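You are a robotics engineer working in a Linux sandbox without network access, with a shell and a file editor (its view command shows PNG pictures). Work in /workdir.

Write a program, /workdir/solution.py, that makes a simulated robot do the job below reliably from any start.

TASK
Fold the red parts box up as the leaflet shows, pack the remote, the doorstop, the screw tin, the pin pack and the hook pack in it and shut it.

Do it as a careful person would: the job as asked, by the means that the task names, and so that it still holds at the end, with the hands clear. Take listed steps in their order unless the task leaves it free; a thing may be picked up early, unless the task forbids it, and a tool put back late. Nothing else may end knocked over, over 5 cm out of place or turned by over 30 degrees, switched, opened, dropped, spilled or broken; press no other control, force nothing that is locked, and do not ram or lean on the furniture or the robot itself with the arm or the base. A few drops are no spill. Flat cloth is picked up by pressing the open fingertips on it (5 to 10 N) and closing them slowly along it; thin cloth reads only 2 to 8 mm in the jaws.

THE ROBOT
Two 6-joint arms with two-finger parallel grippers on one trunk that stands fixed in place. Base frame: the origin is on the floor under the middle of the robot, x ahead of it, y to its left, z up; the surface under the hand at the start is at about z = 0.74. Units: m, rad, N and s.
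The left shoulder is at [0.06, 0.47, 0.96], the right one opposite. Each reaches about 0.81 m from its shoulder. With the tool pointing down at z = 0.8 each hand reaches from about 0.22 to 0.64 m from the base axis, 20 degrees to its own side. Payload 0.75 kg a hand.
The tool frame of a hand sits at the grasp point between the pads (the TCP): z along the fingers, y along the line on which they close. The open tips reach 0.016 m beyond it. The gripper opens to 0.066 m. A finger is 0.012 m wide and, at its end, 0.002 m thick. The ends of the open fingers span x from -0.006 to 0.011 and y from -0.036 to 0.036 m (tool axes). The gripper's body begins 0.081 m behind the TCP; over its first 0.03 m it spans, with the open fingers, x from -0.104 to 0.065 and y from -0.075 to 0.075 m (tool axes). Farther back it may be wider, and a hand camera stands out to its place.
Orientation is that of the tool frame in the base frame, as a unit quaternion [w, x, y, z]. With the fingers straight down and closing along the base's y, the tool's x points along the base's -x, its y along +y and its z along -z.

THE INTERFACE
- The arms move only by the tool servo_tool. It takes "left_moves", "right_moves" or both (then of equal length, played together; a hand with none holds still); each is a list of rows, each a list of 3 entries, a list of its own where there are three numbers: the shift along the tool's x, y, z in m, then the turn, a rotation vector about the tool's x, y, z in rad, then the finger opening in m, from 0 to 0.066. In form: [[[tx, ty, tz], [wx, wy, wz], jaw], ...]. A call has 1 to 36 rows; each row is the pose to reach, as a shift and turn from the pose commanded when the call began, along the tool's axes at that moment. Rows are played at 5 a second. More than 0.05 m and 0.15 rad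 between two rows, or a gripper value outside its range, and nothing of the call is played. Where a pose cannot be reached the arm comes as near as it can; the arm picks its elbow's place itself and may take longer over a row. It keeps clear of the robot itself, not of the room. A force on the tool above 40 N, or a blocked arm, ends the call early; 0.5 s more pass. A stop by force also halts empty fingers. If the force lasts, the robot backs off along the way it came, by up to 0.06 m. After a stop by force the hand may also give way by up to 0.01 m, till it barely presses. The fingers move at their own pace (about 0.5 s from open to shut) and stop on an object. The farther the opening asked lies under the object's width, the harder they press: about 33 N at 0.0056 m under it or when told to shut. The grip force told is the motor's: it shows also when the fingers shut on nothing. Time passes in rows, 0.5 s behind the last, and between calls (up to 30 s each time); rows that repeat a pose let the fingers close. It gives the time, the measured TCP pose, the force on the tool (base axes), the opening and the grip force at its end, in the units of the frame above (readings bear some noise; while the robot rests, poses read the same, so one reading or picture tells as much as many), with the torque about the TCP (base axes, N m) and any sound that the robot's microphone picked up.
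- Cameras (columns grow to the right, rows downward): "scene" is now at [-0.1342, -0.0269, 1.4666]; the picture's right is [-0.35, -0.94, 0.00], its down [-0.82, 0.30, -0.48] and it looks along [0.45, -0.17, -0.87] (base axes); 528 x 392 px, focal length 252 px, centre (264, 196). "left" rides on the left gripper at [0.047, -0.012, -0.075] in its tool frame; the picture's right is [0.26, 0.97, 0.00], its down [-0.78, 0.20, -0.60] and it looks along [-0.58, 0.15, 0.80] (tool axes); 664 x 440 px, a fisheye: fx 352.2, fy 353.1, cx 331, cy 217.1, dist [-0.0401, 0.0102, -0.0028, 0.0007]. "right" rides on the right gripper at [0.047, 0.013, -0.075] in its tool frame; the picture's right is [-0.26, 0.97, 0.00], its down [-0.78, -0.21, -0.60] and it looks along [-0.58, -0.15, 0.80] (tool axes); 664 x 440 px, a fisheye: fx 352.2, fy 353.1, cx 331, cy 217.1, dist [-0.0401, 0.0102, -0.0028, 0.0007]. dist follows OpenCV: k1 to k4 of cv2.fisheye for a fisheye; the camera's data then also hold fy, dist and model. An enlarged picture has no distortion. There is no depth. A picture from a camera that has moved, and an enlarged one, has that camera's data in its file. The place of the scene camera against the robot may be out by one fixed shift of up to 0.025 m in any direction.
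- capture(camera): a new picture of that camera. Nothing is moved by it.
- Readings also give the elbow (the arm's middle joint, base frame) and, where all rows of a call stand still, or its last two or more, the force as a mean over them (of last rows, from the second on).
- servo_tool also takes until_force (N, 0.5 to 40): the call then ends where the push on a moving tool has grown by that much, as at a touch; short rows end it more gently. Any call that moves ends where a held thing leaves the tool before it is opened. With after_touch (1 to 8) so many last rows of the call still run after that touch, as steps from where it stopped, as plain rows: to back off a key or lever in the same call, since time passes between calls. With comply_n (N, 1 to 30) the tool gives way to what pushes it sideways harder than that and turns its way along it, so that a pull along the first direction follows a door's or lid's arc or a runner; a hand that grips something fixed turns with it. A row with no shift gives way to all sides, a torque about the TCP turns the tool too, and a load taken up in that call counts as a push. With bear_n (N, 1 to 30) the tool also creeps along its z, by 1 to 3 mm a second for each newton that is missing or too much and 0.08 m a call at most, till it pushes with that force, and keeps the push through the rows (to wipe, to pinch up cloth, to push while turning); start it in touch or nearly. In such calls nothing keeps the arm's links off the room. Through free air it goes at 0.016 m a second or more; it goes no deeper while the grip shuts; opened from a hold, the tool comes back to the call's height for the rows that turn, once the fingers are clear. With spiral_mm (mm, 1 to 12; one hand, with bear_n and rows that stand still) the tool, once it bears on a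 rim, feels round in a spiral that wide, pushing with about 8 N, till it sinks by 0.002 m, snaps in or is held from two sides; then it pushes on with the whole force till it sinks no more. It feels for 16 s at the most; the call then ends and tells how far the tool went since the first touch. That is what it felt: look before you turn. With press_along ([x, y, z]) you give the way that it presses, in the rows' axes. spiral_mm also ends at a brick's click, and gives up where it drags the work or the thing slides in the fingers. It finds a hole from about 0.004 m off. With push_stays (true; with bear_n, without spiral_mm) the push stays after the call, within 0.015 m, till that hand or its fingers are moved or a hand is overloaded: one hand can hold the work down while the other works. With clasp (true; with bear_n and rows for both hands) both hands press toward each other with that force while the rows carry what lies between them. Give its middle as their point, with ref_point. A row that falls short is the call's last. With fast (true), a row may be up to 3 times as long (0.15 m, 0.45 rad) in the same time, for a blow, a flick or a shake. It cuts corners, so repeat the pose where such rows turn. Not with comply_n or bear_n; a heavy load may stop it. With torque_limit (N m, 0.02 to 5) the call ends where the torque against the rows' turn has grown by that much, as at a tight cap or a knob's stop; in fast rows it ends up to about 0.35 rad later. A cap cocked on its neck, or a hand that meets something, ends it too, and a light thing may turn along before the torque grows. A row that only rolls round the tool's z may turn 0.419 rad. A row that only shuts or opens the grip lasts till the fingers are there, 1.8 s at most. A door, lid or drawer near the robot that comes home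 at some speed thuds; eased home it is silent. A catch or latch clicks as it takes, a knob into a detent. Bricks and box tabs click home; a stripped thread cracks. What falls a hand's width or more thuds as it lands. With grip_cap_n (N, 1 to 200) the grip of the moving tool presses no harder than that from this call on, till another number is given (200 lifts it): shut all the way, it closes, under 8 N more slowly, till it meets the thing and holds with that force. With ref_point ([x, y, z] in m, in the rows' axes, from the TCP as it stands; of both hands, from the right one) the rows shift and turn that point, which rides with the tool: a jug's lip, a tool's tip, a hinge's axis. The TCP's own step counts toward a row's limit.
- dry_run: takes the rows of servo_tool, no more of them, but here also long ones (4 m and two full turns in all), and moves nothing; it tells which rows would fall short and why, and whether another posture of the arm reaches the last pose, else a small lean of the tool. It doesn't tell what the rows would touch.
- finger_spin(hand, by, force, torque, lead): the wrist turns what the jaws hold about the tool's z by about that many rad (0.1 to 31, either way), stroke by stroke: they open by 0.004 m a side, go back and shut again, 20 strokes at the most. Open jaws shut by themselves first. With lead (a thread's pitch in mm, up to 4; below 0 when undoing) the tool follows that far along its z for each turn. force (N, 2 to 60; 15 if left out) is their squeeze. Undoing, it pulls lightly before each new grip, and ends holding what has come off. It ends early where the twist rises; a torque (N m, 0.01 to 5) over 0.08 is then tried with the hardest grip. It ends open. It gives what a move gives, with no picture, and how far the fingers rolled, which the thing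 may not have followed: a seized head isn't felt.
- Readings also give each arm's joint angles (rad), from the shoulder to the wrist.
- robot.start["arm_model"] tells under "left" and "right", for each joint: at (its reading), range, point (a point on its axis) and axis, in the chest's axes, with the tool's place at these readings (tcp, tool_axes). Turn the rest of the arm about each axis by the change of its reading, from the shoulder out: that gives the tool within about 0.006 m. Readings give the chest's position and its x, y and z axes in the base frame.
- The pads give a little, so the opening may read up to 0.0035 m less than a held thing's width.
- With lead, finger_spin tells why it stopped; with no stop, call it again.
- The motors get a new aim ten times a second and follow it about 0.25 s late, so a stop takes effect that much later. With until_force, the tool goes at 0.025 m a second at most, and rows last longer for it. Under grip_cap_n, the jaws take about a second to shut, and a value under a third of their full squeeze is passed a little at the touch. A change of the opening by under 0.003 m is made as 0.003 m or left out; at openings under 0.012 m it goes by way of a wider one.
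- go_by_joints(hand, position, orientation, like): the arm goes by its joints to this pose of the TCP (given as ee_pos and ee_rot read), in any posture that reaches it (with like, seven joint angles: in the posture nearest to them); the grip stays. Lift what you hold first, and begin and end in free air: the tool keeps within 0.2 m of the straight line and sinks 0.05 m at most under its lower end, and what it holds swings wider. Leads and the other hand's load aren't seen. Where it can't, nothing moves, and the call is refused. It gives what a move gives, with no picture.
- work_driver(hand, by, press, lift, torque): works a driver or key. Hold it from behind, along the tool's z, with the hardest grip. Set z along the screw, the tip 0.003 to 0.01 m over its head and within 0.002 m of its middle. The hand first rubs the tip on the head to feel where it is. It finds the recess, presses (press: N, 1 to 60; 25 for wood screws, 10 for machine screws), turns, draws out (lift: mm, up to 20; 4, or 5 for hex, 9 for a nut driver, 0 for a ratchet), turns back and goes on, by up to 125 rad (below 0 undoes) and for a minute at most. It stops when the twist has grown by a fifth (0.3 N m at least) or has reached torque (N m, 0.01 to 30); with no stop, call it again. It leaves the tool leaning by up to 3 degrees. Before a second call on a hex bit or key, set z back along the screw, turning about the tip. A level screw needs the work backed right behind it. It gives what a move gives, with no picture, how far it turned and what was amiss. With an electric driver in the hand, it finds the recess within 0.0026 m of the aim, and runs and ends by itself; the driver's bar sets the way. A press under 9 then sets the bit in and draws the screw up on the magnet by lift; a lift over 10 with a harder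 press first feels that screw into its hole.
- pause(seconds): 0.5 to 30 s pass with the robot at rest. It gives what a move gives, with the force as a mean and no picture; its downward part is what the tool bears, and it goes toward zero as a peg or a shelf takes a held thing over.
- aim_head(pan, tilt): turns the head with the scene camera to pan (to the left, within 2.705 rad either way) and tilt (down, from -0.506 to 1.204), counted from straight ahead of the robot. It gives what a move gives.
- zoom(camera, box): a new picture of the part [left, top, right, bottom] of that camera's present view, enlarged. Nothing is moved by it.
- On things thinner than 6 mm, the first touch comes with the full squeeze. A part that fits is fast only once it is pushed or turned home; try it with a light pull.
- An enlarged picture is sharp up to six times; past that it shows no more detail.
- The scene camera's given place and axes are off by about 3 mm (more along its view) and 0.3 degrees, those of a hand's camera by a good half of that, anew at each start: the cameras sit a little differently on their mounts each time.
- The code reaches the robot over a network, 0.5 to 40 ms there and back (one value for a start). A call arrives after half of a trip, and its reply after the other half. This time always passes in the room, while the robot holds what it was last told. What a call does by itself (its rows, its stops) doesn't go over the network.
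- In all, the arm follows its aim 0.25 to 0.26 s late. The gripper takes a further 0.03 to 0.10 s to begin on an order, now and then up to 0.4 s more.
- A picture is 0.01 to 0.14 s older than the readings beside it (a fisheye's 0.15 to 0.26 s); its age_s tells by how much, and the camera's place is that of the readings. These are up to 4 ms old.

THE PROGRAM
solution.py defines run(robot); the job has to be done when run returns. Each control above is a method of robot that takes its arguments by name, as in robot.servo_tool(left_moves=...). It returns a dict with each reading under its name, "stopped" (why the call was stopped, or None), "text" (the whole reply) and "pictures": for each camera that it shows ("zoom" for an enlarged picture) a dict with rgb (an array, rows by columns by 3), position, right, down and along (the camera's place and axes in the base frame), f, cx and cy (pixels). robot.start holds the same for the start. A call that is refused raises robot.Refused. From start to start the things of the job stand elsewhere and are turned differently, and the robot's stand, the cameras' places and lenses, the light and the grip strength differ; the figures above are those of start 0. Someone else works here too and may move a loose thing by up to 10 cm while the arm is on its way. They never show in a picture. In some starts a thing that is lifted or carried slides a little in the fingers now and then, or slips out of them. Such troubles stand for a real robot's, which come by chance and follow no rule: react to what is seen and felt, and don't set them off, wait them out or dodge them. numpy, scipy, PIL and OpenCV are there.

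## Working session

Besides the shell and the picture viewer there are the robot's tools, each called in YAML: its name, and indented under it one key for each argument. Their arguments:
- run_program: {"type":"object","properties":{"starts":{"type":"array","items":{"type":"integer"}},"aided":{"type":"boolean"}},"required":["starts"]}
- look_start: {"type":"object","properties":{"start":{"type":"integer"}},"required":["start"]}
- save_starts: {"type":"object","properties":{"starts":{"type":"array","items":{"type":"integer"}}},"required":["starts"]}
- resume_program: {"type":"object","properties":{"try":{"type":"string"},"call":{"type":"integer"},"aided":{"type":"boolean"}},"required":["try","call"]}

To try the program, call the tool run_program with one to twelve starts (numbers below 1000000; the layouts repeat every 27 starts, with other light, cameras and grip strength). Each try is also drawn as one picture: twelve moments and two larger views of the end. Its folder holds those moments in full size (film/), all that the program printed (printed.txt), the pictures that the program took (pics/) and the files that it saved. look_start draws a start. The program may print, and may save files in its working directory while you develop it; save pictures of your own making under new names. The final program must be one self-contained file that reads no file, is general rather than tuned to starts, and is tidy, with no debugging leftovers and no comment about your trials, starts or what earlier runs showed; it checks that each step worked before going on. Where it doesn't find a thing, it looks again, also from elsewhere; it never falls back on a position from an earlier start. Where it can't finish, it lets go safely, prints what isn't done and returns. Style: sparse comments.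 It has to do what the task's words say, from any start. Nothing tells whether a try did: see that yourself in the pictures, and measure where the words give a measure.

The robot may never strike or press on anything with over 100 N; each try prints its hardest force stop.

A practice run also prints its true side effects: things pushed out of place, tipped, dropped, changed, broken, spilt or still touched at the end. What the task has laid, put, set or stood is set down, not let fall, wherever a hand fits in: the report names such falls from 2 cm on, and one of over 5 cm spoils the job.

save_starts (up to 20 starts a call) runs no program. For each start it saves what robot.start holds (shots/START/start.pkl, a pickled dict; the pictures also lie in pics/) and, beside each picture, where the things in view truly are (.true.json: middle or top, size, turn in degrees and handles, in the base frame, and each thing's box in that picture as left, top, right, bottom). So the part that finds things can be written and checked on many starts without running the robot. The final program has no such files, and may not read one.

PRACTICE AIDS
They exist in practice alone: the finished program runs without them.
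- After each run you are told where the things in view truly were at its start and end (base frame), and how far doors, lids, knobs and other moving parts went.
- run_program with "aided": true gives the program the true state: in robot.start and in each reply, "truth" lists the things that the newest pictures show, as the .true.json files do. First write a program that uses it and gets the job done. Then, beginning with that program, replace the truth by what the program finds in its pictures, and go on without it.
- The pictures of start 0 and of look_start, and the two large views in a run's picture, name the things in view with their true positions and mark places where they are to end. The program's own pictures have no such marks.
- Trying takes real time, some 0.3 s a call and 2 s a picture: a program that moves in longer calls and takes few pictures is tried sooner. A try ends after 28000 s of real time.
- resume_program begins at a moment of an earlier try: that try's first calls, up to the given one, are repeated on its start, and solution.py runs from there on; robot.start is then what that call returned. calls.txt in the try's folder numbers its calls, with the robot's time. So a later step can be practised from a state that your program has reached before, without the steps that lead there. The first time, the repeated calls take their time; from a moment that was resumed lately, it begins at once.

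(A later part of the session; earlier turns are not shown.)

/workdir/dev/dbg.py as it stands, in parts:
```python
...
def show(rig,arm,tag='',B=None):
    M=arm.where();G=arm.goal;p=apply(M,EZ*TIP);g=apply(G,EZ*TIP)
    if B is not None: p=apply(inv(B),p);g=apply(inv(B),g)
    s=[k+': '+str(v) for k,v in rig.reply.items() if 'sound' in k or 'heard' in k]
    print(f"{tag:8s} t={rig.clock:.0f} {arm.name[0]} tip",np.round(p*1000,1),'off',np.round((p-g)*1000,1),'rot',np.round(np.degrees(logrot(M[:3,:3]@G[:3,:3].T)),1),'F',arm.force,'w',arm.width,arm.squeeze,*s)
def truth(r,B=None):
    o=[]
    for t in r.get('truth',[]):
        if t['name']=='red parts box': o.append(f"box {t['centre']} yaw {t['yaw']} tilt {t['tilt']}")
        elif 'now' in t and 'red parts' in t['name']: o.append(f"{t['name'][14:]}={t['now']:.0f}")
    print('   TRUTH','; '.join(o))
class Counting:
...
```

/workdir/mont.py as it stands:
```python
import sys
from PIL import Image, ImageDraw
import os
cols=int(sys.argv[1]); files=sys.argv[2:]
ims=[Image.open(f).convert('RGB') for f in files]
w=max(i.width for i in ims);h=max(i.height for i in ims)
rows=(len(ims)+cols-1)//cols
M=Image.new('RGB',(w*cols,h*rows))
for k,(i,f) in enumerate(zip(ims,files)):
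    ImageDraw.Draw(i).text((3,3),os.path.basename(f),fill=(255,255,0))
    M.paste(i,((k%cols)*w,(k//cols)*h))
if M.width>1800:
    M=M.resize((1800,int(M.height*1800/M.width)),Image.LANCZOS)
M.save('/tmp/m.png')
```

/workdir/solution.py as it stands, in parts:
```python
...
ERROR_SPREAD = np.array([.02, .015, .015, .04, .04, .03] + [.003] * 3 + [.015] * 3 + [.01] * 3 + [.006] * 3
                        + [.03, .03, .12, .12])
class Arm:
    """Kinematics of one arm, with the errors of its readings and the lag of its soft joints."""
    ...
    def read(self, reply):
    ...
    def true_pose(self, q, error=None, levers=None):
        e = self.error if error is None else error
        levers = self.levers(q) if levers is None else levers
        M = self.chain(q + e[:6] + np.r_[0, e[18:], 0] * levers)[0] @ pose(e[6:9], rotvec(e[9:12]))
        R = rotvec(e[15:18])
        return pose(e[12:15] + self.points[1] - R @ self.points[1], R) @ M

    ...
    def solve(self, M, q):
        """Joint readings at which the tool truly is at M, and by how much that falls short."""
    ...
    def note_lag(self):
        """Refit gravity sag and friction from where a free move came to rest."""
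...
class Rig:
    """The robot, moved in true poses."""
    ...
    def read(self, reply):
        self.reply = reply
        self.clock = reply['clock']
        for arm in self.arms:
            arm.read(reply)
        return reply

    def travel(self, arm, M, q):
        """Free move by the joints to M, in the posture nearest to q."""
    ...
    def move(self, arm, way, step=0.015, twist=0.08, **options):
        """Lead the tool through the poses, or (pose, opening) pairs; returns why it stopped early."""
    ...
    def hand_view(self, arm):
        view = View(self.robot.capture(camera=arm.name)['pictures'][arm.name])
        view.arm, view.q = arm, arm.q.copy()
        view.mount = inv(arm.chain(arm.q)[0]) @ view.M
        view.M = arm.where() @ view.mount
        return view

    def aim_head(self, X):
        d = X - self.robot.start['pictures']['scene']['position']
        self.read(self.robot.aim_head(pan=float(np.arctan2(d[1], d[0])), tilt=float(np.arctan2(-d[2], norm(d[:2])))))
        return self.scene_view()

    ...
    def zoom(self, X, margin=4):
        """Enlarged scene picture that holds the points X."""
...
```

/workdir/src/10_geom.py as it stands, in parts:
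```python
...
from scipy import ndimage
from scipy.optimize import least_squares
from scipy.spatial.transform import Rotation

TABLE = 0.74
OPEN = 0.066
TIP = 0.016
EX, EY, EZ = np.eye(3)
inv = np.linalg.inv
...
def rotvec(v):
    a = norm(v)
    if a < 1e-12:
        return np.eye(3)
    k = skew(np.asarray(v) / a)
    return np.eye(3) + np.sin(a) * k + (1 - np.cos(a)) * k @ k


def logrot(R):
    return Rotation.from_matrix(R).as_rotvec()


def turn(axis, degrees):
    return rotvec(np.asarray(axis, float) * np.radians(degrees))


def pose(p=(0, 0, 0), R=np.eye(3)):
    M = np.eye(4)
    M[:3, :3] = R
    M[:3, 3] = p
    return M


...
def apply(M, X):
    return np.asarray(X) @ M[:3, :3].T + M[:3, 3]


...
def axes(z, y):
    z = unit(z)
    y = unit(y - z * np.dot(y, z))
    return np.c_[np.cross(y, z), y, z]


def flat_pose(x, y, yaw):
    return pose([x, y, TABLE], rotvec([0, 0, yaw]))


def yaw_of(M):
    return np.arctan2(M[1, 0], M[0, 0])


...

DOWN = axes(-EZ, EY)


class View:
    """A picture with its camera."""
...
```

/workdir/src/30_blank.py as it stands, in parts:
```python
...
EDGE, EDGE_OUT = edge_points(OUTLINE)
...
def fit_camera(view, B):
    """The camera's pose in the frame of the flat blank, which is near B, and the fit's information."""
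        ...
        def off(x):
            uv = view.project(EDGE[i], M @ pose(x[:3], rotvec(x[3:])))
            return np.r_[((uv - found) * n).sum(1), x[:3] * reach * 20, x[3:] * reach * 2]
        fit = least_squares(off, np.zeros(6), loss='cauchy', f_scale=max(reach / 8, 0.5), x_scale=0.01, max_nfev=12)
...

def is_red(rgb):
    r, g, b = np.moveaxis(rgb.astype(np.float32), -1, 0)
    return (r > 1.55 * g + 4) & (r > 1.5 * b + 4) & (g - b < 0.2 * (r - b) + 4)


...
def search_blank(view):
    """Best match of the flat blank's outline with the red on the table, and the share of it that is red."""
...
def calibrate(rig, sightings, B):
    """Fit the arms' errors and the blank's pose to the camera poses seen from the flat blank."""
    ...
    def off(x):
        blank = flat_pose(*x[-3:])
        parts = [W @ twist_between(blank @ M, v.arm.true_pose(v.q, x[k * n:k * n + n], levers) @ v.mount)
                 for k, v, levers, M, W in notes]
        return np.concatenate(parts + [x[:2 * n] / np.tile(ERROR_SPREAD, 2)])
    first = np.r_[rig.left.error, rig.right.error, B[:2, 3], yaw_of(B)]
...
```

View /tmp/m.png

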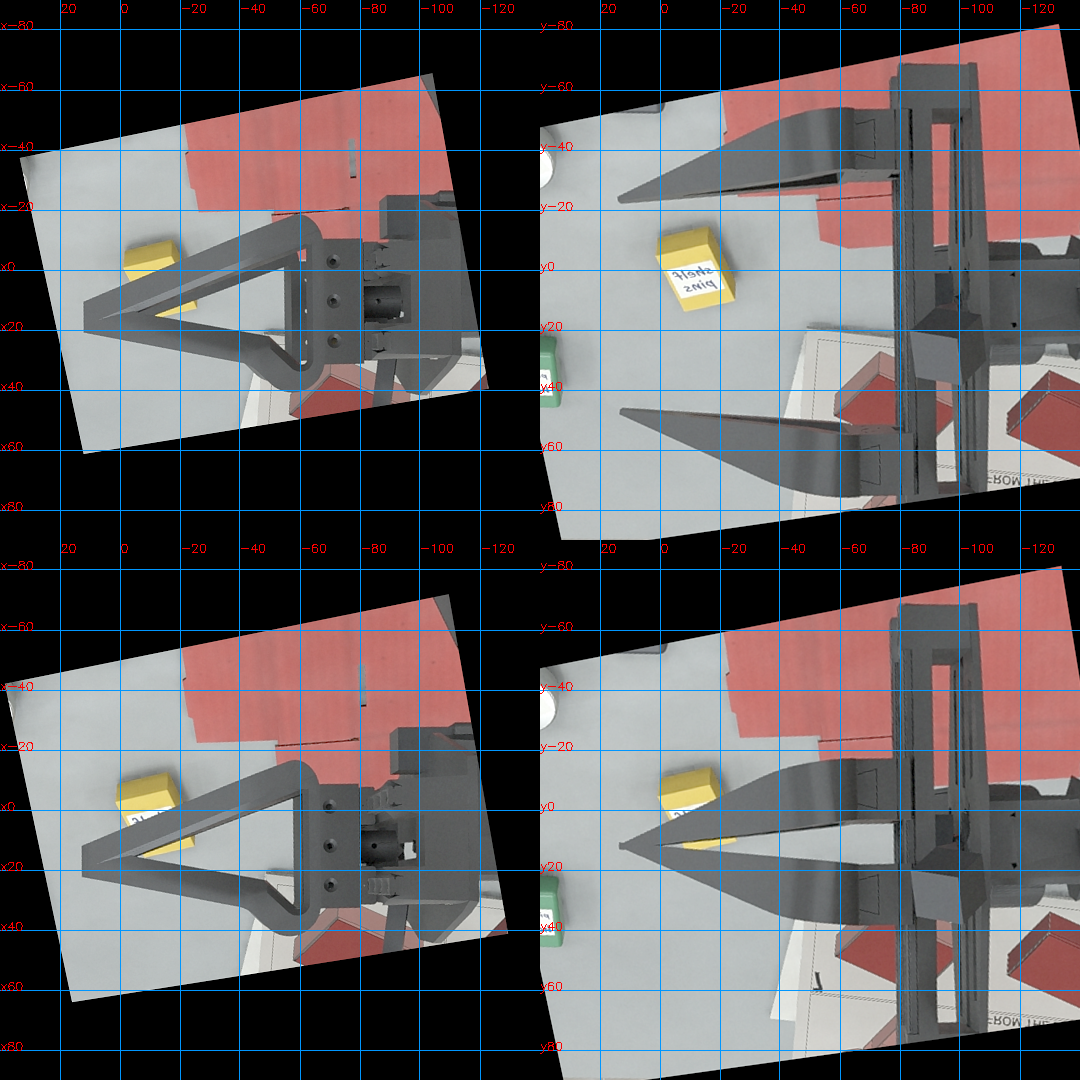

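```bash
cd /workdir; python3 - <<'EOF'
import re
s=open('src/10_geom.py').read()
s=s.replace("from scipy.optimize import least_squares\n","")
s=s.replace("DOWN = axes(-EZ, EY)\n",'''def fit(off, x, soft, steps=4):
    """Gauss-Newton on off(x) = (residuals, prior terms); residuals beyond soft count less."""
    x = np.array(x, float)
    for _ in range(steps):
        r, prior = off(x)
        both = np.r_[r, prior]
        J = np.array([np.concatenate(off(x + d)) - both for d in np.eye(len(x)) * 1e-5]).T / 1e-5
        weight = np.r_[1 / (1 + (r / soft) ** 2), np.ones(len(prior))]
        information = J.T @ (J * weight[:, None])
        x -= np.linalg.solve(information + 1e-6 * np.eye(len(x)), J.T @ (weight * both))
    return x, off(x)[0], information


DOWN = axes(-EZ, EY)
''')
open('src/10_geom.py','w').write(s)
s=open('src/30_blank.py').read()
a=s.index("            return np.r_[((uv - found) * n).sum(1), x[:3] * reach * 20");b=s.index("def is_red")
s=s[:a]+'''            return ((uv - found) * n).sum(1), np.r_[x[:3] * 20, x[3:] * 2] * reach
        x, left, information = fit(off, np.zeros(6), max(reach / 6, 0.5))
        M = M @ pose(x[:3], rotvec(x[3:]))
    close = abs(left) < 1
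    return (M, information) if close.mean() > 0.7 and close.sum() > 50 else None


'''+s[b:]
a=s.index("        return np.concatenate(parts + [x")
s=s[:a]+'''        return np.concatenate(parts), x[:2 * n] / np.tile(ERROR_SPREAD, 2)
    x = np.r_[rig.left.error, rig.right.error, B[:2, 3], yaw_of(B)]
    x, left, _ = fit(off, fit(off, x, 30, 2)[0], 3, 2)
    for k, arm in enumerate(rig.arms):
        arm.error = x[k * n:k * n + n]
        arm.goal = arm.true_pose(arm.q_goal)
    return flat_pose(*x[-3:]), left.reshape(-1, 6)
'''
open('src/30_blank.py','w').write(s)
EOF
cat >> dev/dbg.py <<'EOF'
def _enc(o):
    if isinstance(o,Arm): return ('ARM',dict(o.__dict__))
    return o
def save(rig,name,**extra):
    d={k:v for k,v in rig.__dict__.items() if k not in('robot','left','right','arms','wide','last')}
    w=dict(rig.wide.__dict__);w.pop('arm',None)
    pickle.dump((rig.robot.n,d,[dict(a.__dict__) for a in rig.arms],w,rig.robot.start,extra),open(f'ck_{name}.pkl','wb'))
    print('CHECKPOINT',name,'call',rig.robot.n)
def load(robot,path):
    n,d,arms,w,start,extra=pickle.load(open(path,'rb'))
    robot=Counting(robot,n);robot.start=start
    rig=Rig.__new__(Rig);rig.__dict__.update(d);rig.robot=robot;rig.arms=[]
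    for a in arms:
        A=Arm.__new__(Arm);A.__dict__.update(a);rig.arms.append(A)
    rig.left,rig.right=rig.arms
    rig.wide=View.__new__(View);rig.wide.__dict__.update(w)
    return rig,extra
def look(rig,B,c=(0,0,0),r=0.13):
    z=rig.zoom(apply(B,np.array(c)+np.array([[r,r,0],[-r,-r,0],[r,-r,0],[-r,r,0]])));truth(rig.last);return z
def setup(robot):
    robot=Counting(robot);rig=Rig(robot);L,R=rig.arms
    rig.travel(L,pose([0.22,0.42,1.08],DOWN),L.q)
    rig.travel(R,pose([0.3,-0.62,1.08],DOWN),R.q)
    v=rig.aim_head(np.array([0.42,-0.15,TABLE]))
    B,sc=search_blank(v)
    z=rig.zoom(apply(B,EDGE),10);truth(rig.last)
    S=[]
    for x,y,h,spin,tx,ty in [(-.08,-.08,.24,0,0,0),(-.02,-.16,.18,80,0,15),(0,0.0,.17,170,0,0),(0,-.03,.18,100,-25,0),(-.03,-.25,.16,30,10,25),(-.06,0,.16,10,25,10),(0,.02,.16,-80,20,0),(0,-.1,.15,-60,0,-25),(-.05,-.1,.18,0,-25,0)]:
        M=pose(apply(B,[x,y,h]),turn(EX,tx)@turn(EY,ty)@turn(EZ,spin)@DOWN)
        q0=R.q.copy();q0[3]=0;q0[5]=q0[0]-np.radians(spin)
        try: rig.travel(R,M,q0)
        except Failed as e: print(e);continue
        R.note_lag()
        rig.move(R,[R.goal]);view=rig.hand_view(R)
        f=fit_camera(view,B)
        if f: S.append((view,*f))
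    B,res=calibrate(rig,S,B);print('B',B[:2,3],np.degrees(yaw_of(B)),len(S),np.round(res.std(0),1),np.round(R.error*1000))
    f=fit_camera(z,B);M=B@f[0];rig.scene_shift=M@inv(z.given);print('scene shift',(M-z.given)[:3,3],np.degrees(logrot(rig.scene_shift[:3,:3])))
    return rig,B
def tipat(p,R,y=0): return pose(np.asarray(p)-R@[0.0025,y,TIP],R)
EOF
cat > dev/e4.py <<'EOF'
def run(robot):
    rig,B=setup(robot);L,R=rig.arms
    R0=axes(-EZ,EX)
    rig.travel(R,B@tipat([-.096,0,.05],R0,.033),np.array([.7,.4,1.7,0,1,2.2]));show(rig,R,'above',B)
    save(rig,'cal',B=B)
    def P(tilt,jaw,z,x=-.096): return (B@tipat([x,0,z],turn(EY,tilt)@R0,jaw/2),jaw)
    rig.move(R,[P(-2.6,OPEN,.012)],step=.008);show(rig,R,'low',B)
    rig.move(R,[P(-2.6,OPEN,-.001)],step=.003);show(rig,R,'touch',B);look(rig,B,(-.1,0,0),.1);rig.hand_view(R)
    rig.move(R,[P(-2.6,.054,-.001,-.1)]*4,grip_cap_n=8);show(rig,R,'pinch',B);look(rig,B,(-.1,0,0),.1);rig.hand_view(R)
    for t in (10,20,30):
        rig.move(R,[P(t,.052,-.001,-.1)],twist=.03);show(rig,R,f'roll{t}',B);look(rig,B,(-.1,0,0),.1)
    rig.hand_view(R)
EOF
cat > go.sh <<'EOF'
#!/bin/bash
cd /workdir; cat src/*.py dev/dbg.py dev/$1.py > solution.py; python3 -m py_compile solution.py
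EOF
cat > last.sh <<'EOF'
#!/bin/bash
# last.sh cols n : print log of last run and montage of its last n pictures
cd /workdir; d=$(ls -td runs/* | head -1); echo $d; [ -n "$3" ] && tail -n $3 $d/printed.txt
python3 mont.py $1 $(ls $d/pics/*.png | sort -V | tail -n $2)
EOF
chmod +x go.sh last.sh; ./go.sh e4
```

```text
(no output)
```

run_program:
  starts: [4]
  aided: true

```text
start 4: the program ran to its end; ended at 41 s after 47 calls; force stops 0; side effects: parts box is still touched; picture: runs/007_start4/film.png
truly, at the start (base frame, m): red parts box middle [0.404, -0.175, 0.741], turned 174.0 degrees; remote middle [0.368, 0.081, 0.749], turned 91.0 degrees; red parts box inside top [0.404, -0.177, 0.743], turned 174.0 degrees; doorstop middle [0.33, 0.168, 0.751], turned -145.0 degrees; screw tin middle [0.478, 0.163, 0.75], turned -118.0 degrees; pin pack middle [0.584, 0.048, 0.75], turned 72.0 degrees; hook pack middle [0.697, 0.181, 0.75], turned 92.0 degrees; red parts box right side middle [0.277, -0.162, 0.741], turned to 0.0 degrees (shut 90.0, open 0.0); red parts box right front ear middle [0.289, -0.045, 0.741], turned to -0.0 degrees (shut 90.0, open 0.0); red parts box front wall middle [0.416, -0.057, 0.741], turned to -0.0 degrees (shut 90.0, open 0.0); red parts box right back ear middle [0.265, -0.279, 0.741], turned to 0.0 degrees (shut 90.0, open 0.0); red parts box back wall middle [0.393, -0.293, 0.741], turned to -0.0 degrees (shut 90.0, open 0.0); red parts box wall top middle [0.419, -0.027, 0.741], turned to -0.0 degrees (shut 90.0, open 0.0); red parts box inner wall middle [0.422, 0.002, 0.741], turned to -0.0 degrees (shut 90.0, open 0.0); red parts box left side middle [0.532, -0.188, 0.741], turned to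 0.0 degrees (shut 90.0, open 0.0); red parts box left front ear middle [0.544, -0.071, 0.741], turned to -0.0 degrees (shut 90.0, open 0.0)
truly, at the end (base frame, m): red parts box middle [0.406, -0.174, 0.741], turned 174.0 degrees; remote middle [0.368, 0.081, 0.749], turned 91.0 degrees; red parts box inside top [0.406, -0.176, 0.743], turned 174.0 degrees; doorstop middle [0.33, 0.168, 0.751], turned -145.0 degrees; screw tin middle [0.478, 0.163, 0.75], turned -118.0 degrees; pin pack middle [0.584, 0.048, 0.75], turned 72.0 degrees; hook pack middle [0.697, 0.181, 0.75], turned 92.0 degrees; red parts box right side middle [0.279, -0.16, 0.742], turned to 1.0 degrees (shut 90.0, open 0.0); red parts box right back ear middle [0.266, -0.277, 0.742], turned to 0.0 degrees (shut 90.0, open 0.0); red parts box right front ear middle [0.291, -0.043, 0.742], turned to 0.0 degrees (shut 90.0, open 0.0); red parts box back wall middle [0.394, -0.291, 0.741], turned to 0.0 degrees (shut 90.0, open 0.0); red parts box front wall middle [0.419, -0.056, 0.742], turned to 0.0 degrees (shut 90.0, open 0.0); red parts box wall top middle [0.422, -0.027, 0.742], turned to -0.0 degrees (shut 90.0, open 0.0); red parts box inner wall middle [0.425, 0.003, 0.742], turned to -0.0 degrees (shut 90.0, open 0.0); red parts box right lid wing middle [0.264, -0.395, 0.742], turned to 0.0 degrees (shut 90.0, open 0.0); red parts box left side middle [0.534, -0.187, 0.742], turned to -0.0 degrees (shut 90.0, open 0.0)
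truly, parts that move: red parts box right side turns from 90 (shut) to 0 (open) degrees: 0 at the start, 0 to 1 on the way, 1 at the end; red parts box right front ear turns from 90 (shut) to 0 (open) degrees: -0 at the start, -0 to -0 on the way, 0 at the end; red parts box front wall turns from 90 (shut) to 0 (open) degrees: -0 at the start, -0 to -0 on the way, 0 at the end; red parts box right back ear turns from 90 (shut) to 0 (open) degrees: 0 at the start, 0 to 0 on the way, 0 at the end; red parts box back wall turns from 90 (shut) to 0 (open) degrees: -0 at the start, -0 to -0 on the way, 0 at the end; red parts box wall top turns from 90 (shut) to 0 (open) degrees: -0 at the start, -0 to -0 on the way, -0 at the end; red parts box inner wall turns from 90 (shut) to 0 (open) degrees: -0 at the start, -0 to -0 on the way, -0 at the end; red parts box left side turns from 90 (shut) to 0 (open) degrees: 0 at the start, 0 to 0 on the way, -0 at the end
   TRUTH box [0.404, -0.175, 0.741] yaw 174.0 tilt 0; lid flap=0; right lid wing=0; lid=0; left lid wing=0
B [ 0.4007 -0.176 ] -5.987174366791796 9 [0.2 0.3 0.4 0.2 0.5 0.2] [  0.  -4.   1.  -9.  27. -39.  -1.  -1.   1.   1.  -2. -10.  -0.  -0.  -1.   0.   8.   0.  -7.  -8. -10. -18.]
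scene shift [ 0.0035  0.01   -0.0072] [-0.0127  0.302  -0.4643]
above    t=31 r tip [-129.4   -2.5   49.8] off [-0.4  0.  -0.2] rot [ 0.1  0.1 -0.1] F [1.1 2.7 3.8] w 0.0661 0.0
CHECKPOINT cal call 33
low      t=32 r tip [-129.2   -3.2   11. ] off [-0.2 -0.7  0.5] rot [-0.  -0.   0.1] F [1.9 1.  4. ] w 0.0661 0.1
touch    t=34 r tip [-129.4   -4.2   -0.5] off [-0.4 -1.7  2. ] rot [-0.2  0.1  0.2] F [-1.9 -1.7 14.3] w 0.0661 0.0
   TRUTH box [0.404, -0.175, 0.741] yaw 174.0 tilt 0; right side=0; right back ear=0; right front ear=-0; back wall=-0; front wall=-0; wall top=-0; inner wall=-0; right lid wing=0; left side=0
pinch    t=35 r tip [-128.6   -2.2   -0.5] off [-1.7  0.3  1.7] rot [ 0.1 -0.   0.6] F [-5.7 -7.5  9.2] w 0.0543 1.0
   TRUTH box [0.404, -0.175, 0.741] yaw 174.0 tilt 0; right side=0; right back ear=0; right front ear=0; back wall=0; front wall=0; wall top=-0; inner wall=-0; right lid wing=0; left side=-0
roll10   t=38 r tip [-126.7   -0.5    6.1] off [-1.1  2.   2.6] rot [ 0.4 -0.   0.4] F [-6.8 -6.5  7.9] w 0.0535 0.1
   TRUTH box [0.406, -0.174, 0.741] yaw 174.0 tilt 0; right side=1; right back ear=0; right front ear=0; back wall=0; front wall=0; wall top=-0; inner wall=-0; right lid wing=0; left side=-0
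roll20   t=39 r tip [-125.5   -0.3   11.3] off [-1.1  2.2  3.4] rot [0.4 0.1 0.4] F [-6.6 -5.8  7.4] w 0.0535 0.1
   TRUTH box [0.406, -0.174, 0.741] yaw 174.0 tilt 0; right side=1; right back ear=0; right front ear=0; back wall=0; front wall=0; wall top=-0; inner wall=-0; right lid wing=0; left side=-0
roll30   t=41 r tip [-123.1   -0.2   16. ] off [-0.6  2.3  4. ] rot [ 0.6 -0.2  0.1] F [-7.1 -6.5  9.2] w 0.0529 0.1
   TRUTH box [0.406, -0.174, 0.741] yaw 174.0 tilt 0; right side=1; right back ear=0; right front ear=0; back wall=0; front wall=0; wall top=-0; inner wall=-0; right lid wing=0; left side=-0
```

```bash
cd /workdir; ./last.sh 3 8; head -12 $(ls -td runs/* | head -1)/printed.txt
```

```text
runs/007_start4
   TRUTH box [0.404, -0.175, 0.741] yaw 174.0 tilt 0; lid flap=0; right lid wing=0; lid=0; left lid wing=0
B [ 0.4007 -0.176 ] -5.987174366791796 9 [0.2 0.3 0.4 0.2 0.5 0.2] [  0.  -4.   1.  -9.  27. -39.  -1.  -1.   1.   1.  -2. -10.  -0.  -0.  -1.   0.   8.   0.  -7.  -8. -10. -18.]
scene shift [ 0.0035  0.01   -0.0072] [-0.0127  0.302  -0.4643]
above    t=31 r tip [-129.4   -2.5   49.8] off [-0.4  0.  -0.2] rot [ 0.1  0.1 -0.1] F [1.1 2.7 3.8] w 0.0661 0.0
CHECKPOINT cal call 33
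low      t=32 r tip [-129.2   -3.2   11. ] off [-0.2 -0.7  0.5] rot [-0.  -0.   0.1] F [1.9 1.  4. ] w 0.0661 0.1
touch    t=34 r tip [-129.4   -4.2   -0.5] off [-0.4 -1.7  2. ] rot [-0.2  0.1  0.2] F [-1.9 -1.7 14.3] w 0.0661 0.0
   TRUTH box [0.404, -0.175, 0.741] yaw 174.0 tilt 0; right side=0; right back ear=0; right front ear=-0; back wall=-0; front wall=-0; wall top=-0; inner wall=-0; right lid wing=0; left side=0
pinch    t=35 r tip [-128.6   -2.2   -0.5] off [-1.7  0.3  1.7] rot [ 0.1 -0.   0.6] F [-5.7 -7.5  9.2] w 0.0543 1.0
   TRUTH box [0.404, -0.175, 0.741] yaw 174.0 tilt 0; right side=0; right back ear=0; right front ear=0; back wall=0; front wall=0; wall top=-0; inner wall=-0; right lid wing=0; left side=-0
roll10   t=38 r tip [-126.7   -0.5    6.1] off [-1.1  2.   2.6] rot [ 0.4 -0.   0.4] F [-6.8 -6.5  7.9] w 0.0535 0.1
   TRUTH box [0.406, -0.174, 0.741] yaw 174.0 tilt 0; right side=1; right back ear=0; right front ear=0; back wall=0; front wall=0; wall top=-0; inner wall=-0; right lid wing=0; left side=-0
```

View /tmp/m.png

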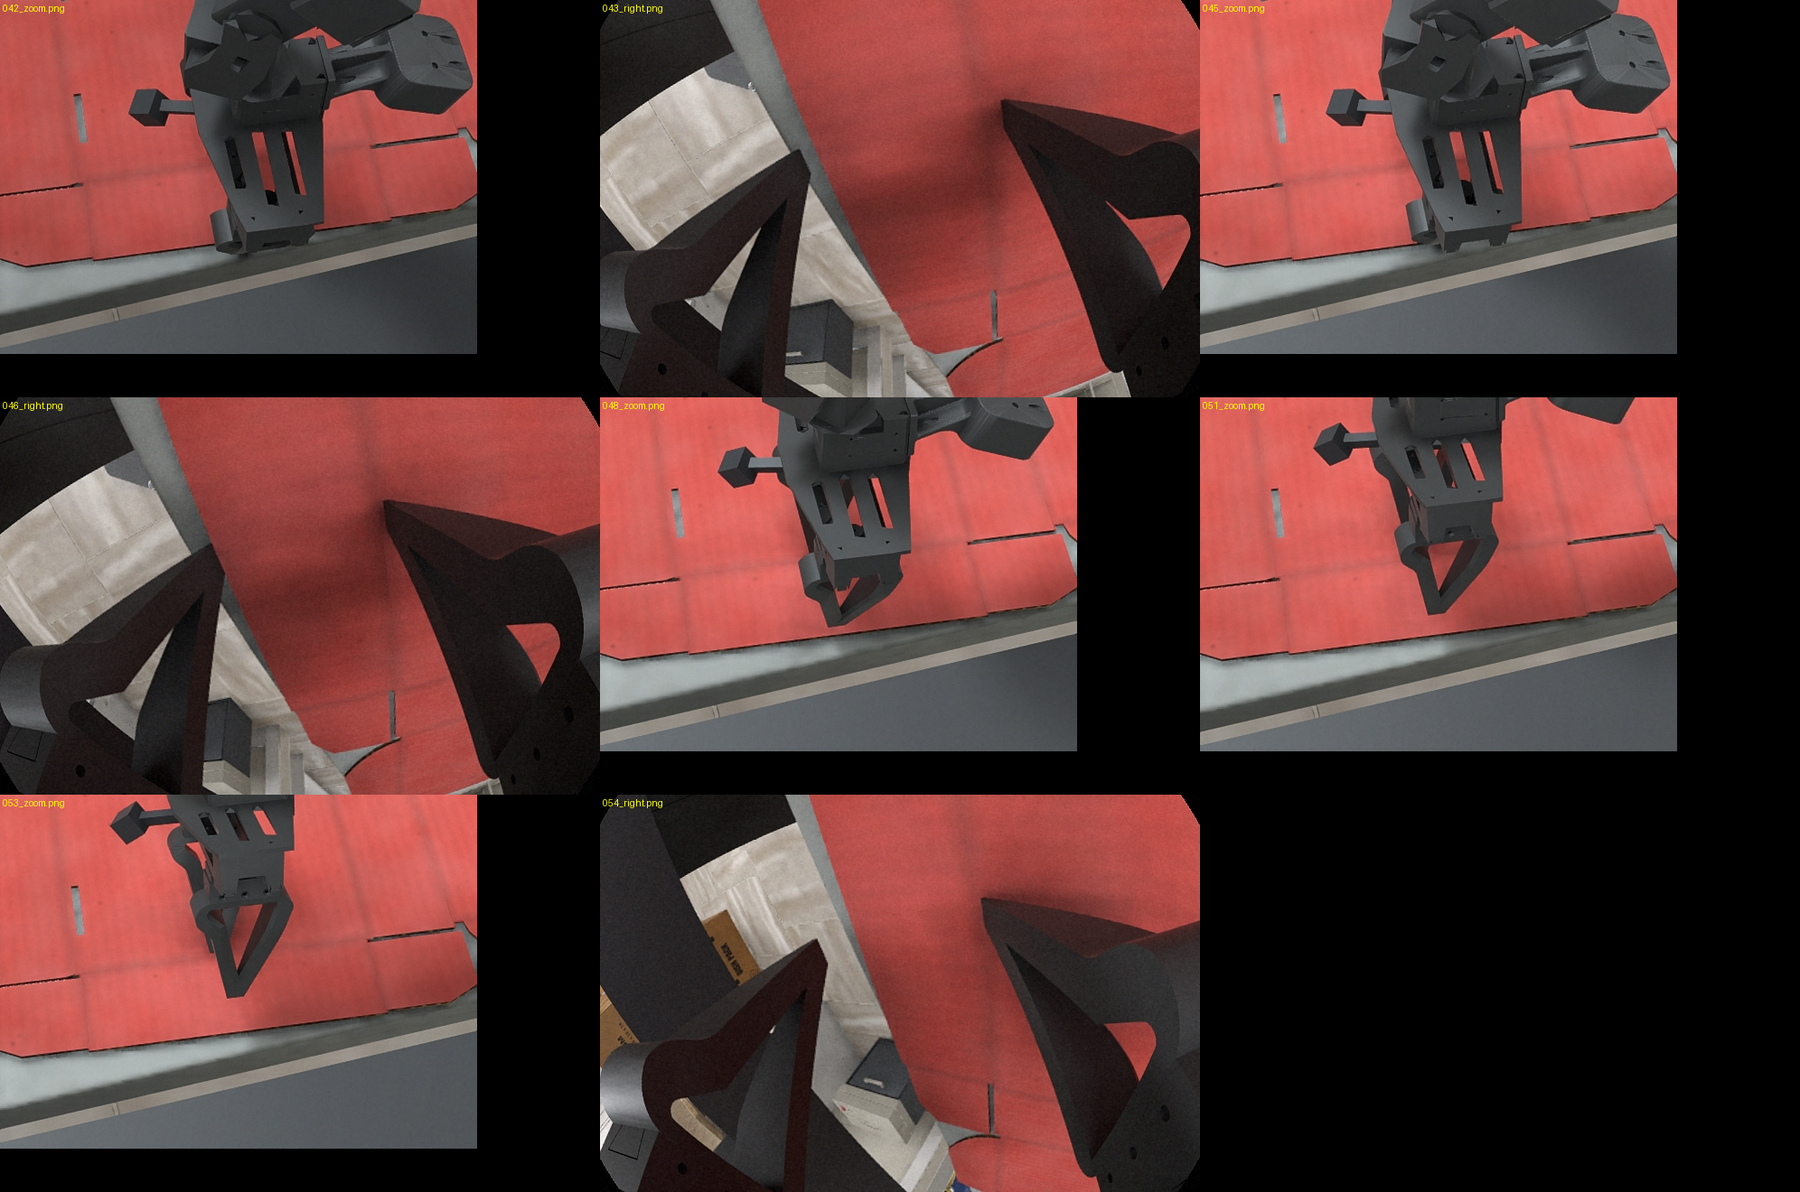

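```bash
cd /workdir; cat > dev/e4.py <<'EOF'
def run(robot):
    rig,e=load(robot,'/workdir/runs/007_start4/ck_cal.pkl');L,R=rig.arms;B=e['B']
    R0=axes(-EZ,EX)
    def P(tilt,jaw,z,x=-.096,cmd=None): return (B@tipat([x,0.03,z],turn(EY,tilt)@R0,jaw/2),jaw if cmd is None else cmd)
    rig.move(R,[P(-2.6,OPEN,.012)],step=.008);show(rig,R,'low',B)
    rig.move(R,[P(-2.6,OPEN,-.001)],step=.003);show(rig,R,'touch',B)
    for j in (.056,.052,.048):
        rig.move(R,[P(-2.6,OPEN,-.001,cmd=j)]*3,grip_cap_n=8);show(rig,R,'pinch',B)
    look(rig,B,(-.1,0,0),.1);rig.hand_view(R)
    for t in (10,20,30):
        rig.move(R,[P(t,.054,-.001,-.101,.046)],twist=.03);show(rig,R,f'roll{t}',B);look(rig,B,(-.1,0,0),.1)
    rig.hand_view(R)
EOF
./go.sh e4
```

```text
(no output)
```

resume_program:
  try: "007_start4"
  call: 33
  aided: true

```text
start 4: the program ran to its end; ended at 44 s after 14 calls; force stops 0; side effects: parts box is still touched; parts box right side is still touched; picture: runs/008_start4/film.png
truly, at the start (base frame, m): red parts box middle [0.404, -0.175, 0.741], turned 174.0 degrees; remote middle [0.368, 0.081, 0.749], turned 91.0 degrees; red parts box inside top [0.404, -0.177, 0.743], turned 174.0 degrees; doorstop middle [0.33, 0.168, 0.751], turned -145.0 degrees; screw tin middle [0.478, 0.163, 0.75], turned -118.0 degrees; pin pack middle [0.584, 0.048, 0.75], turned 72.0 degrees; hook pack middle [0.697, 0.181, 0.75], turned 92.0 degrees; red parts box right side middle [0.277, -0.162, 0.741], turned to 0.0 degrees (shut 90.0, open 0.0); red parts box right front ear middle [0.289, -0.045, 0.741], turned to -0.0 degrees (shut 90.0, open 0.0); red parts box front wall middle [0.416, -0.057, 0.741], turned to -0.0 degrees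 (shut 90.0, open 0.0); red parts box right back ear middle [0.265, -0.279, 0.741], turned to 0.0 degrees (shut 90.0, open 0.0); red parts box back wall middle [0.393, -0.293, 0.741], turned to -0.0 degrees (shut 90.0, open 0.0); red parts box wall top middle [0.419, -0.027, 0.741], turned to -0.0 degrees (shut 90.0, open 0.0); red parts box inner wall middle [0.422, 0.002, 0.741], turned to -0.0 degrees (shut 90.0, open 0.0); red parts box left side middle [0.532, -0.188, 0.741], turned to 0.0 degrees (shut 90.0, open 0.0); red parts box left front ear middle [0.544, -0.071, 0.741], turned to -0.0 degrees (shut 90.0, open 0.0)
truly, at the end (base frame, m): red parts box middle [0.407, -0.175, 0.741], turned 174.0 degrees; remote middle [0.368, 0.081, 0.749], turned 91.0 degrees; red parts box inside top [0.406, -0.176, 0.743], turned 174.0 degrees; doorstop middle [0.33, 0.168, 0.751], turned -145.0 degrees; screw tin middle [0.478, 0.163, 0.75], turned -118.0 degrees; pin pack middle [0.584, 0.048, 0.75], turned 72.0 degrees; hook pack middle [0.697, 0.181, 0.75], turned 92.0 degrees; red parts box right side middle [0.279, -0.161, 0.742], turned to 0.6 degrees (shut 90.0, open 0.0); red parts box right front ear middle [0.292, -0.044, 0.742], turned to 0.0 degrees (shut 90.0, open 0.0); red parts box right back ear middle [0.267, -0.278, 0.742], turned to 0.0 degrees (shut 90.0, open 0.0); red parts box front wall middle [0.419, -0.057, 0.742], turned to 0.0 degrees (shut 90.0, open 0.0); red parts box wall top middle [0.423, -0.027, 0.742], turned to 0.0 degrees (shut 90.0, open 0.0); red parts box back wall middle [0.394, -0.292, 0.741], turned to 0.0 degrees (shut 90.0, open 0.0); red parts box inner wall middle [0.426, 0.002, 0.742], turned to 0.0 degrees (shut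 90.0, open 0.0); red parts box left side middle [0.534, -0.188, 0.742], turned to 0.0 degrees (shut 90.0, open 0.0); red parts box left front ear middle [0.546, -0.072, 0.742], turned to 0.0 degrees (shut 90.0, open 0.0)
truly, parts that move: red parts box right side turns from 90 (shut) to 0 (open) degrees: 0 at the start, 0 to 0.6 on the way, 0.6 at the end; red parts box right front ear turns from 90 (shut) to 0 (open) degrees: -0 at the start, -0 to -0 on the way, 0 at the end; red parts box front wall turns from 90 (shut) to 0 (open) degrees: -0 at the start, -0 to -0 on the way, 0 at the end; red parts box right back ear turns from 90 (shut) to 0 (open) degrees: 0 at the start, 0 to 0 on the way, 0 at the end; red parts box back wall turns from 90 (shut) to 0 (open) degrees: -0 at the start, -0 to -0 on the way, 0 at the end; red parts box wall top turns from 90 (shut) to 0 (open) degrees: -0 at the start, -0 to -0 on the way, 0 at the end; red parts box inner wall turns from 90 (shut) to 0 (open) degrees: -0 at the start, -0 to -0 on the way, 0 at the end; red parts box left side turns from 90 (shut) to 0 (open) degrees: 0 at the start, 0 to 0 on the way, 0 at the end
low      t=33 r tip [-128.2   28.2   11. ] off [0.7 0.7 0.5] rot [ 0.4 -0.2  0. ] F [-3.  -6.   3.6] w 0.0661 0.1
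touch    t=34 r tip [-128.4   27.4   -0.2] off [ 0.6 -0.1  2.3] rot [ 0.1 -0.2  0.1] F [-4.  -7.2  7.9] w 0.0661 0.0
pinch    t=36 r tip [-130.3   28.9   -0.7] off [-1.3  1.4  1.8] rot [-0.2 -0.2  0.7] F [-5.2 -9.1  8.7] w 0.0563 0.7
pinch    t=37 r tip [-128.8   30.2   -0.7] off [0.1 2.7 1.8] rot [ 0.2 -0.3 -0.1] F [-2.  -3.5  4.6] w 0.0521 0.2
pinch    t=38 r tip [-129.    30.7   -0.7] off [-0.   3.2  1.8] rot [ 0.4 -0.2  0.2] F [-1.7 -0.1  6.1] w 0.0501 5.2
   TRUTH box [0.406, -0.174, 0.742] yaw 174.0 tilt 0; right side=0; right front ear=0; right back ear=0; front wall=0; wall top=0; inner wall=0; back wall=0; left side=0; right lid wing=0
roll10   t=41 r tip [-128.9   30.1    5.5] off [-1.3  2.6  1.9] rot [ 0.4 -0.3  0.7] F [-6.4 -6.8  4. ] w 0.047 0.1
   TRUTH box [0.406, -0.174, 0.742] yaw 174.0 tilt 0; right side=1; right front ear=0; right back ear=0; front wall=0; wall top=0; inner wall=0; back wall=-0; left side=0; right lid wing=0
roll20   t=42 r tip [-126.    28.3   10. ] off [0.4 0.8 1.8] rot [ 0.3 -0.2 -0. ] F [-6.1 -6.9  2.8] w 0.0473 0.0
   TRUTH box [0.407, -0.175, 0.742] yaw 174.0 tilt 0; right side=1; right front ear=0; right back ear=0; front wall=0; wall top=0; back wall=-0; inner wall=0; left side=0; right lid wing=0
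roll30   t=44 r tip [-124.1   27.9   14.2] off [0.3 0.4 1.7] rot [ 0.5  0.  -0. ] F [-7.8 -7.   3.4] w 0.0473 0.1
   TRUTH box [0.407, -0.175, 0.741] yaw 174.0 tilt 0; right side=1; right front ear=0; right back ear=0; front wall=0; wall top=0; back wall=0; inner wall=0; left side=0; left front ear=0
```

```bash
cd /workdir; python3 mont.py 2 $(ls runs/008_start4/pics/*right.png | tail -2)
```

```text
(no output)
```

View /tmp/m.png

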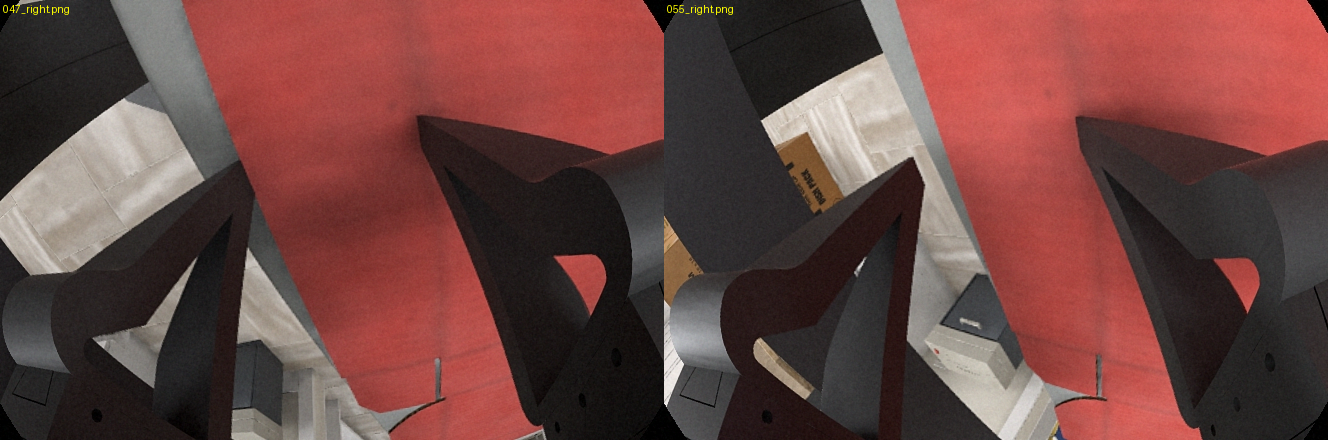

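```bash
cd /workdir; cat > dev/e4.py <<'EOF'
def run(robot):
    rig,e=load(robot,'/workdir/runs/007_start4/ck_cal.pkl');L,R=rig.arms;B=e['B']
    R0=axes(-EZ,EX)
    def P(tilt,jaw,z,x=-.090,cmd=None): return (B@tipat([x,0.03,z],turn(EY,tilt)@R0,jaw/2+.0015),jaw if cmd is None else cmd)
    rig.move(R,[P(-1.6,OPEN,.012)],step=.008);show(rig,R,'low',B)
    rig.move(R,[P(-1.6,OPEN,-.004)],step=.003);show(rig,R,'touch',B);rig.hand_view(R)
    R.jaw=0
    rig.move(R,[P(-1.6,OPEN,-.004,cmd=0)]*2,grip_cap_n=3);show(rig,R,'pinch',B);rig.hand_view(R)
    rig.move(R,[P(-1.6,OPEN,-.004,cmd=0)]*4);show(rig,R,'pinch',B)
    for t in (5,10,20,30):
        rig.move(R,[P(t,.06,-.004,-.093,0)],twist=.03);show(rig,R,f'roll{t}',B);look(rig,B,(-.1,0,0),.1)
        if t in(5,30): rig.hand_view(R)
EOF
./go.sh e4
```

```text
(no output)
```

resume_program:
  try: "007_start4"
  call: 33
  aided: true

```text
start 4: the program ran to its end; ended at 49 s after 16 calls; force stops 0; side effects: none; picture: runs/009_start4/film.png
truly, at the start (base frame, m): red parts box middle [0.404, -0.175, 0.741], turned 174.0 degrees; remote middle [0.368, 0.081, 0.749], turned 91.0 degrees; red parts box inside top [0.404, -0.177, 0.743], turned 174.0 degrees; doorstop middle [0.33, 0.168, 0.751], turned -145.0 degrees; screw tin middle [0.478, 0.163, 0.75], turned -118.0 degrees; pin pack middle [0.584, 0.048, 0.75], turned 72.0 degrees; hook pack middle [0.697, 0.181, 0.75], turned 92.0 degrees; red parts box right side middle [0.277, -0.162, 0.741], turned to 0.0 degrees (shut 90.0, open 0.0); red parts box right front ear middle [0.289, -0.045, 0.741], turned to -0.0 degrees (shut 90.0, open 0.0); red parts box front wall middle [0.416, -0.057, 0.741], turned to -0.0 degrees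 (shut 90.0, open 0.0); red parts box right back ear middle [0.265, -0.279, 0.741], turned to 0.0 degrees (shut 90.0, open 0.0); red parts box back wall middle [0.393, -0.293, 0.741], turned to -0.0 degrees (shut 90.0, open 0.0); red parts box wall top middle [0.419, -0.027, 0.741], turned to -0.0 degrees (shut 90.0, open 0.0); red parts box inner wall middle [0.422, 0.002, 0.741], turned to -0.0 degrees (shut 90.0, open 0.0); red parts box left side middle [0.532, -0.188, 0.741], turned to 0.0 degrees (shut 90.0, open 0.0); red parts box left front ear middle [0.544, -0.071, 0.741], turned to -0.0 degrees (shut 90.0, open 0.0)
truly, at the end (base frame, m): red parts box middle [0.396, -0.171, 0.742], turned 175.0 degrees; remote middle [0.368, 0.081, 0.749], turned 91.0 degrees; red parts box inside top [0.396, -0.173, 0.743], turned 175.0 degrees; doorstop middle [0.33, 0.168, 0.751], turned -145.0 degrees; screw tin middle [0.478, 0.163, 0.75], turned -118.0 degrees; pin pack middle [0.584, 0.048, 0.75], turned 72.0 degrees; hook pack middle [0.697, 0.181, 0.75], turned 92.0 degrees; red parts box right side middle [0.269, -0.16, 0.742], turned to 0.7 degrees (shut 90.0, open 0.0); red parts box right front ear middle [0.278, -0.043, 0.742], turned to 0.0 degrees (shut 90.0, open 0.0); red parts box front wall middle [0.406, -0.053, 0.742], turned to 0.0 degrees (shut 90.0, open 0.0); red parts box right back ear middle [0.259, -0.277, 0.742], turned to 0.0 degrees (shut 90.0, open 0.0); red parts box wall top middle [0.409, -0.023, 0.742], turned to 0.0 degrees (shut 90.0, open 0.0); red parts box back wall middle [0.387, -0.289, 0.742], turned to -0.0 degrees (shut 90.0, open 0.0); red parts box inner wall middle [0.411, 0.006, 0.742], turned to 0.0 degrees (shut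 90.0, open 0.0); red parts box left side middle [0.524, -0.181, 0.742], turned to 0.0 degrees (shut 90.0, open 0.0); red parts box left front ear middle [0.534, -0.064, 0.742], turned to 0.0 degrees (shut 90.0, open 0.0)
truly, parts that move: red parts box right side turns from 90 (shut) to 0 (open) degrees: 0 at the start, 0 to 0.7 on the way, 0.7 at the end; red parts box right front ear turns from 90 (shut) to 0 (open) degrees: -0 at the start, -0 to -0 on the way, 0 at the end; red parts box front wall turns from 90 (shut) to 0 (open) degrees: -0 at the start, -0 to -0 on the way, 0 at the end; red parts box right back ear turns from 90 (shut) to 0 (open) degrees: 0 at the start, 0 to 0 on the way, 0 at the end; red parts box back wall turns from 90 (shut) to 0 (open) degrees: -0 at the start, -0 to -0 on the way, -0 at the end; red parts box wall top turns from 90 (shut) to 0 (open) degrees: -0 at the start, -0 to -0 on the way, 0 at the end; red parts box inner wall turns from 90 (shut) to 0 (open) degrees: -0 at the start, -0 to -0 on the way, 0 at the end; red parts box left side turns from 90 (shut) to 0 (open) degrees: 0 at the start, 0 to 0 on the way, 0 at the end
low      t=33 r tip [-123.7   27.1   11.4] off [ 0.8 -0.4  0.3] rot [-0.1 -0.1  0.1] F [-3.9 -7.1  3.6] w 0.0661 0.1
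touch    t=35 r tip [-122.5   28.9   -0.3] off [2.  1.4 4.7] rot [ 0.2 -0.4 -0.3] F [-5.5 -8.9 12.6] w 0.0655 0.0
pinch    t=40 r tip [-121.8   30.8   -0.4] off [2.7 3.3 4.5] rot [ 0.7 -0.4 -0.4] F [-4.3 -4.9 11.8] w 0.0641 3.8
pinch    t=42 r tip [-121.8   30.9   -0.4] off [2.7 3.4 4.5] rot [ 0.7 -0.4 -0.4] F [-1.6 -2.8  9.4] w 0.0641 3.5
roll5    t=44 r tip [-119.6   30.6    3.2] off [4.7 3.1 4.4] rot [ 0.8 -0.4 -0.1] F [-1.8 -4.8  7.9] w 0.0515 0.0
   TRUTH box [0.404, -0.173, 0.742] yaw 174.0 tilt 0; right side=1; right front ear=0; front wall=0; right back ear=0; wall top=0; inner wall=0; back wall=-0; left side=0; left front ear=0
roll10   t=46 r tip [-120.8   28.7    3.9] off [3.2 1.2 2.4] rot [ 0.3 -0.1 -0.2] F [-4.6 -6.   3.1] w 0.0238 0.0
   TRUTH box [0.397, -0.171, 0.742] yaw 175.0 tilt 0; right side=1; right front ear=0; front wall=0; right back ear=0; wall top=0; back wall=-0; inner wall=0; left side=0; left front ear=0
roll20   t=47 r tip [-122.    27.9    7.9] off [0.6 0.4 1.1] rot [ 0.2 -0.1  0.3] F [-6.8 -6.7  2.7] w 0.0 7.8
   TRUTH box [0.396, -0.171, 0.742] yaw 175.0 tilt 0; right side=1; right front ear=0; front wall=0; right back ear=0; wall top=0; back wall=-0; inner wall=0; left side=0; left front ear=0
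roll30   t=49 r tip [-119.5   28.4   12.8] off [0.8 0.9 1.1] rot [ 0.2 -0.1  0. ] F [-6.8 -8.2  2.5] w 0.0 7.8
   TRUTH box [0.396, -0.171, 0.742] yaw 175.0 tilt 0; right side=1; right front ear=0; front wall=0; right back ear=0; wall top=0; back wall=-0; inner wall=0; left side=0; left front ear=0
```

```bash
cd /workdir; python3 mont.py 2 $(ls $(ls -td runs/* | head -1)/pics/*right.png | tail -4)
```

```text
(no output)
```

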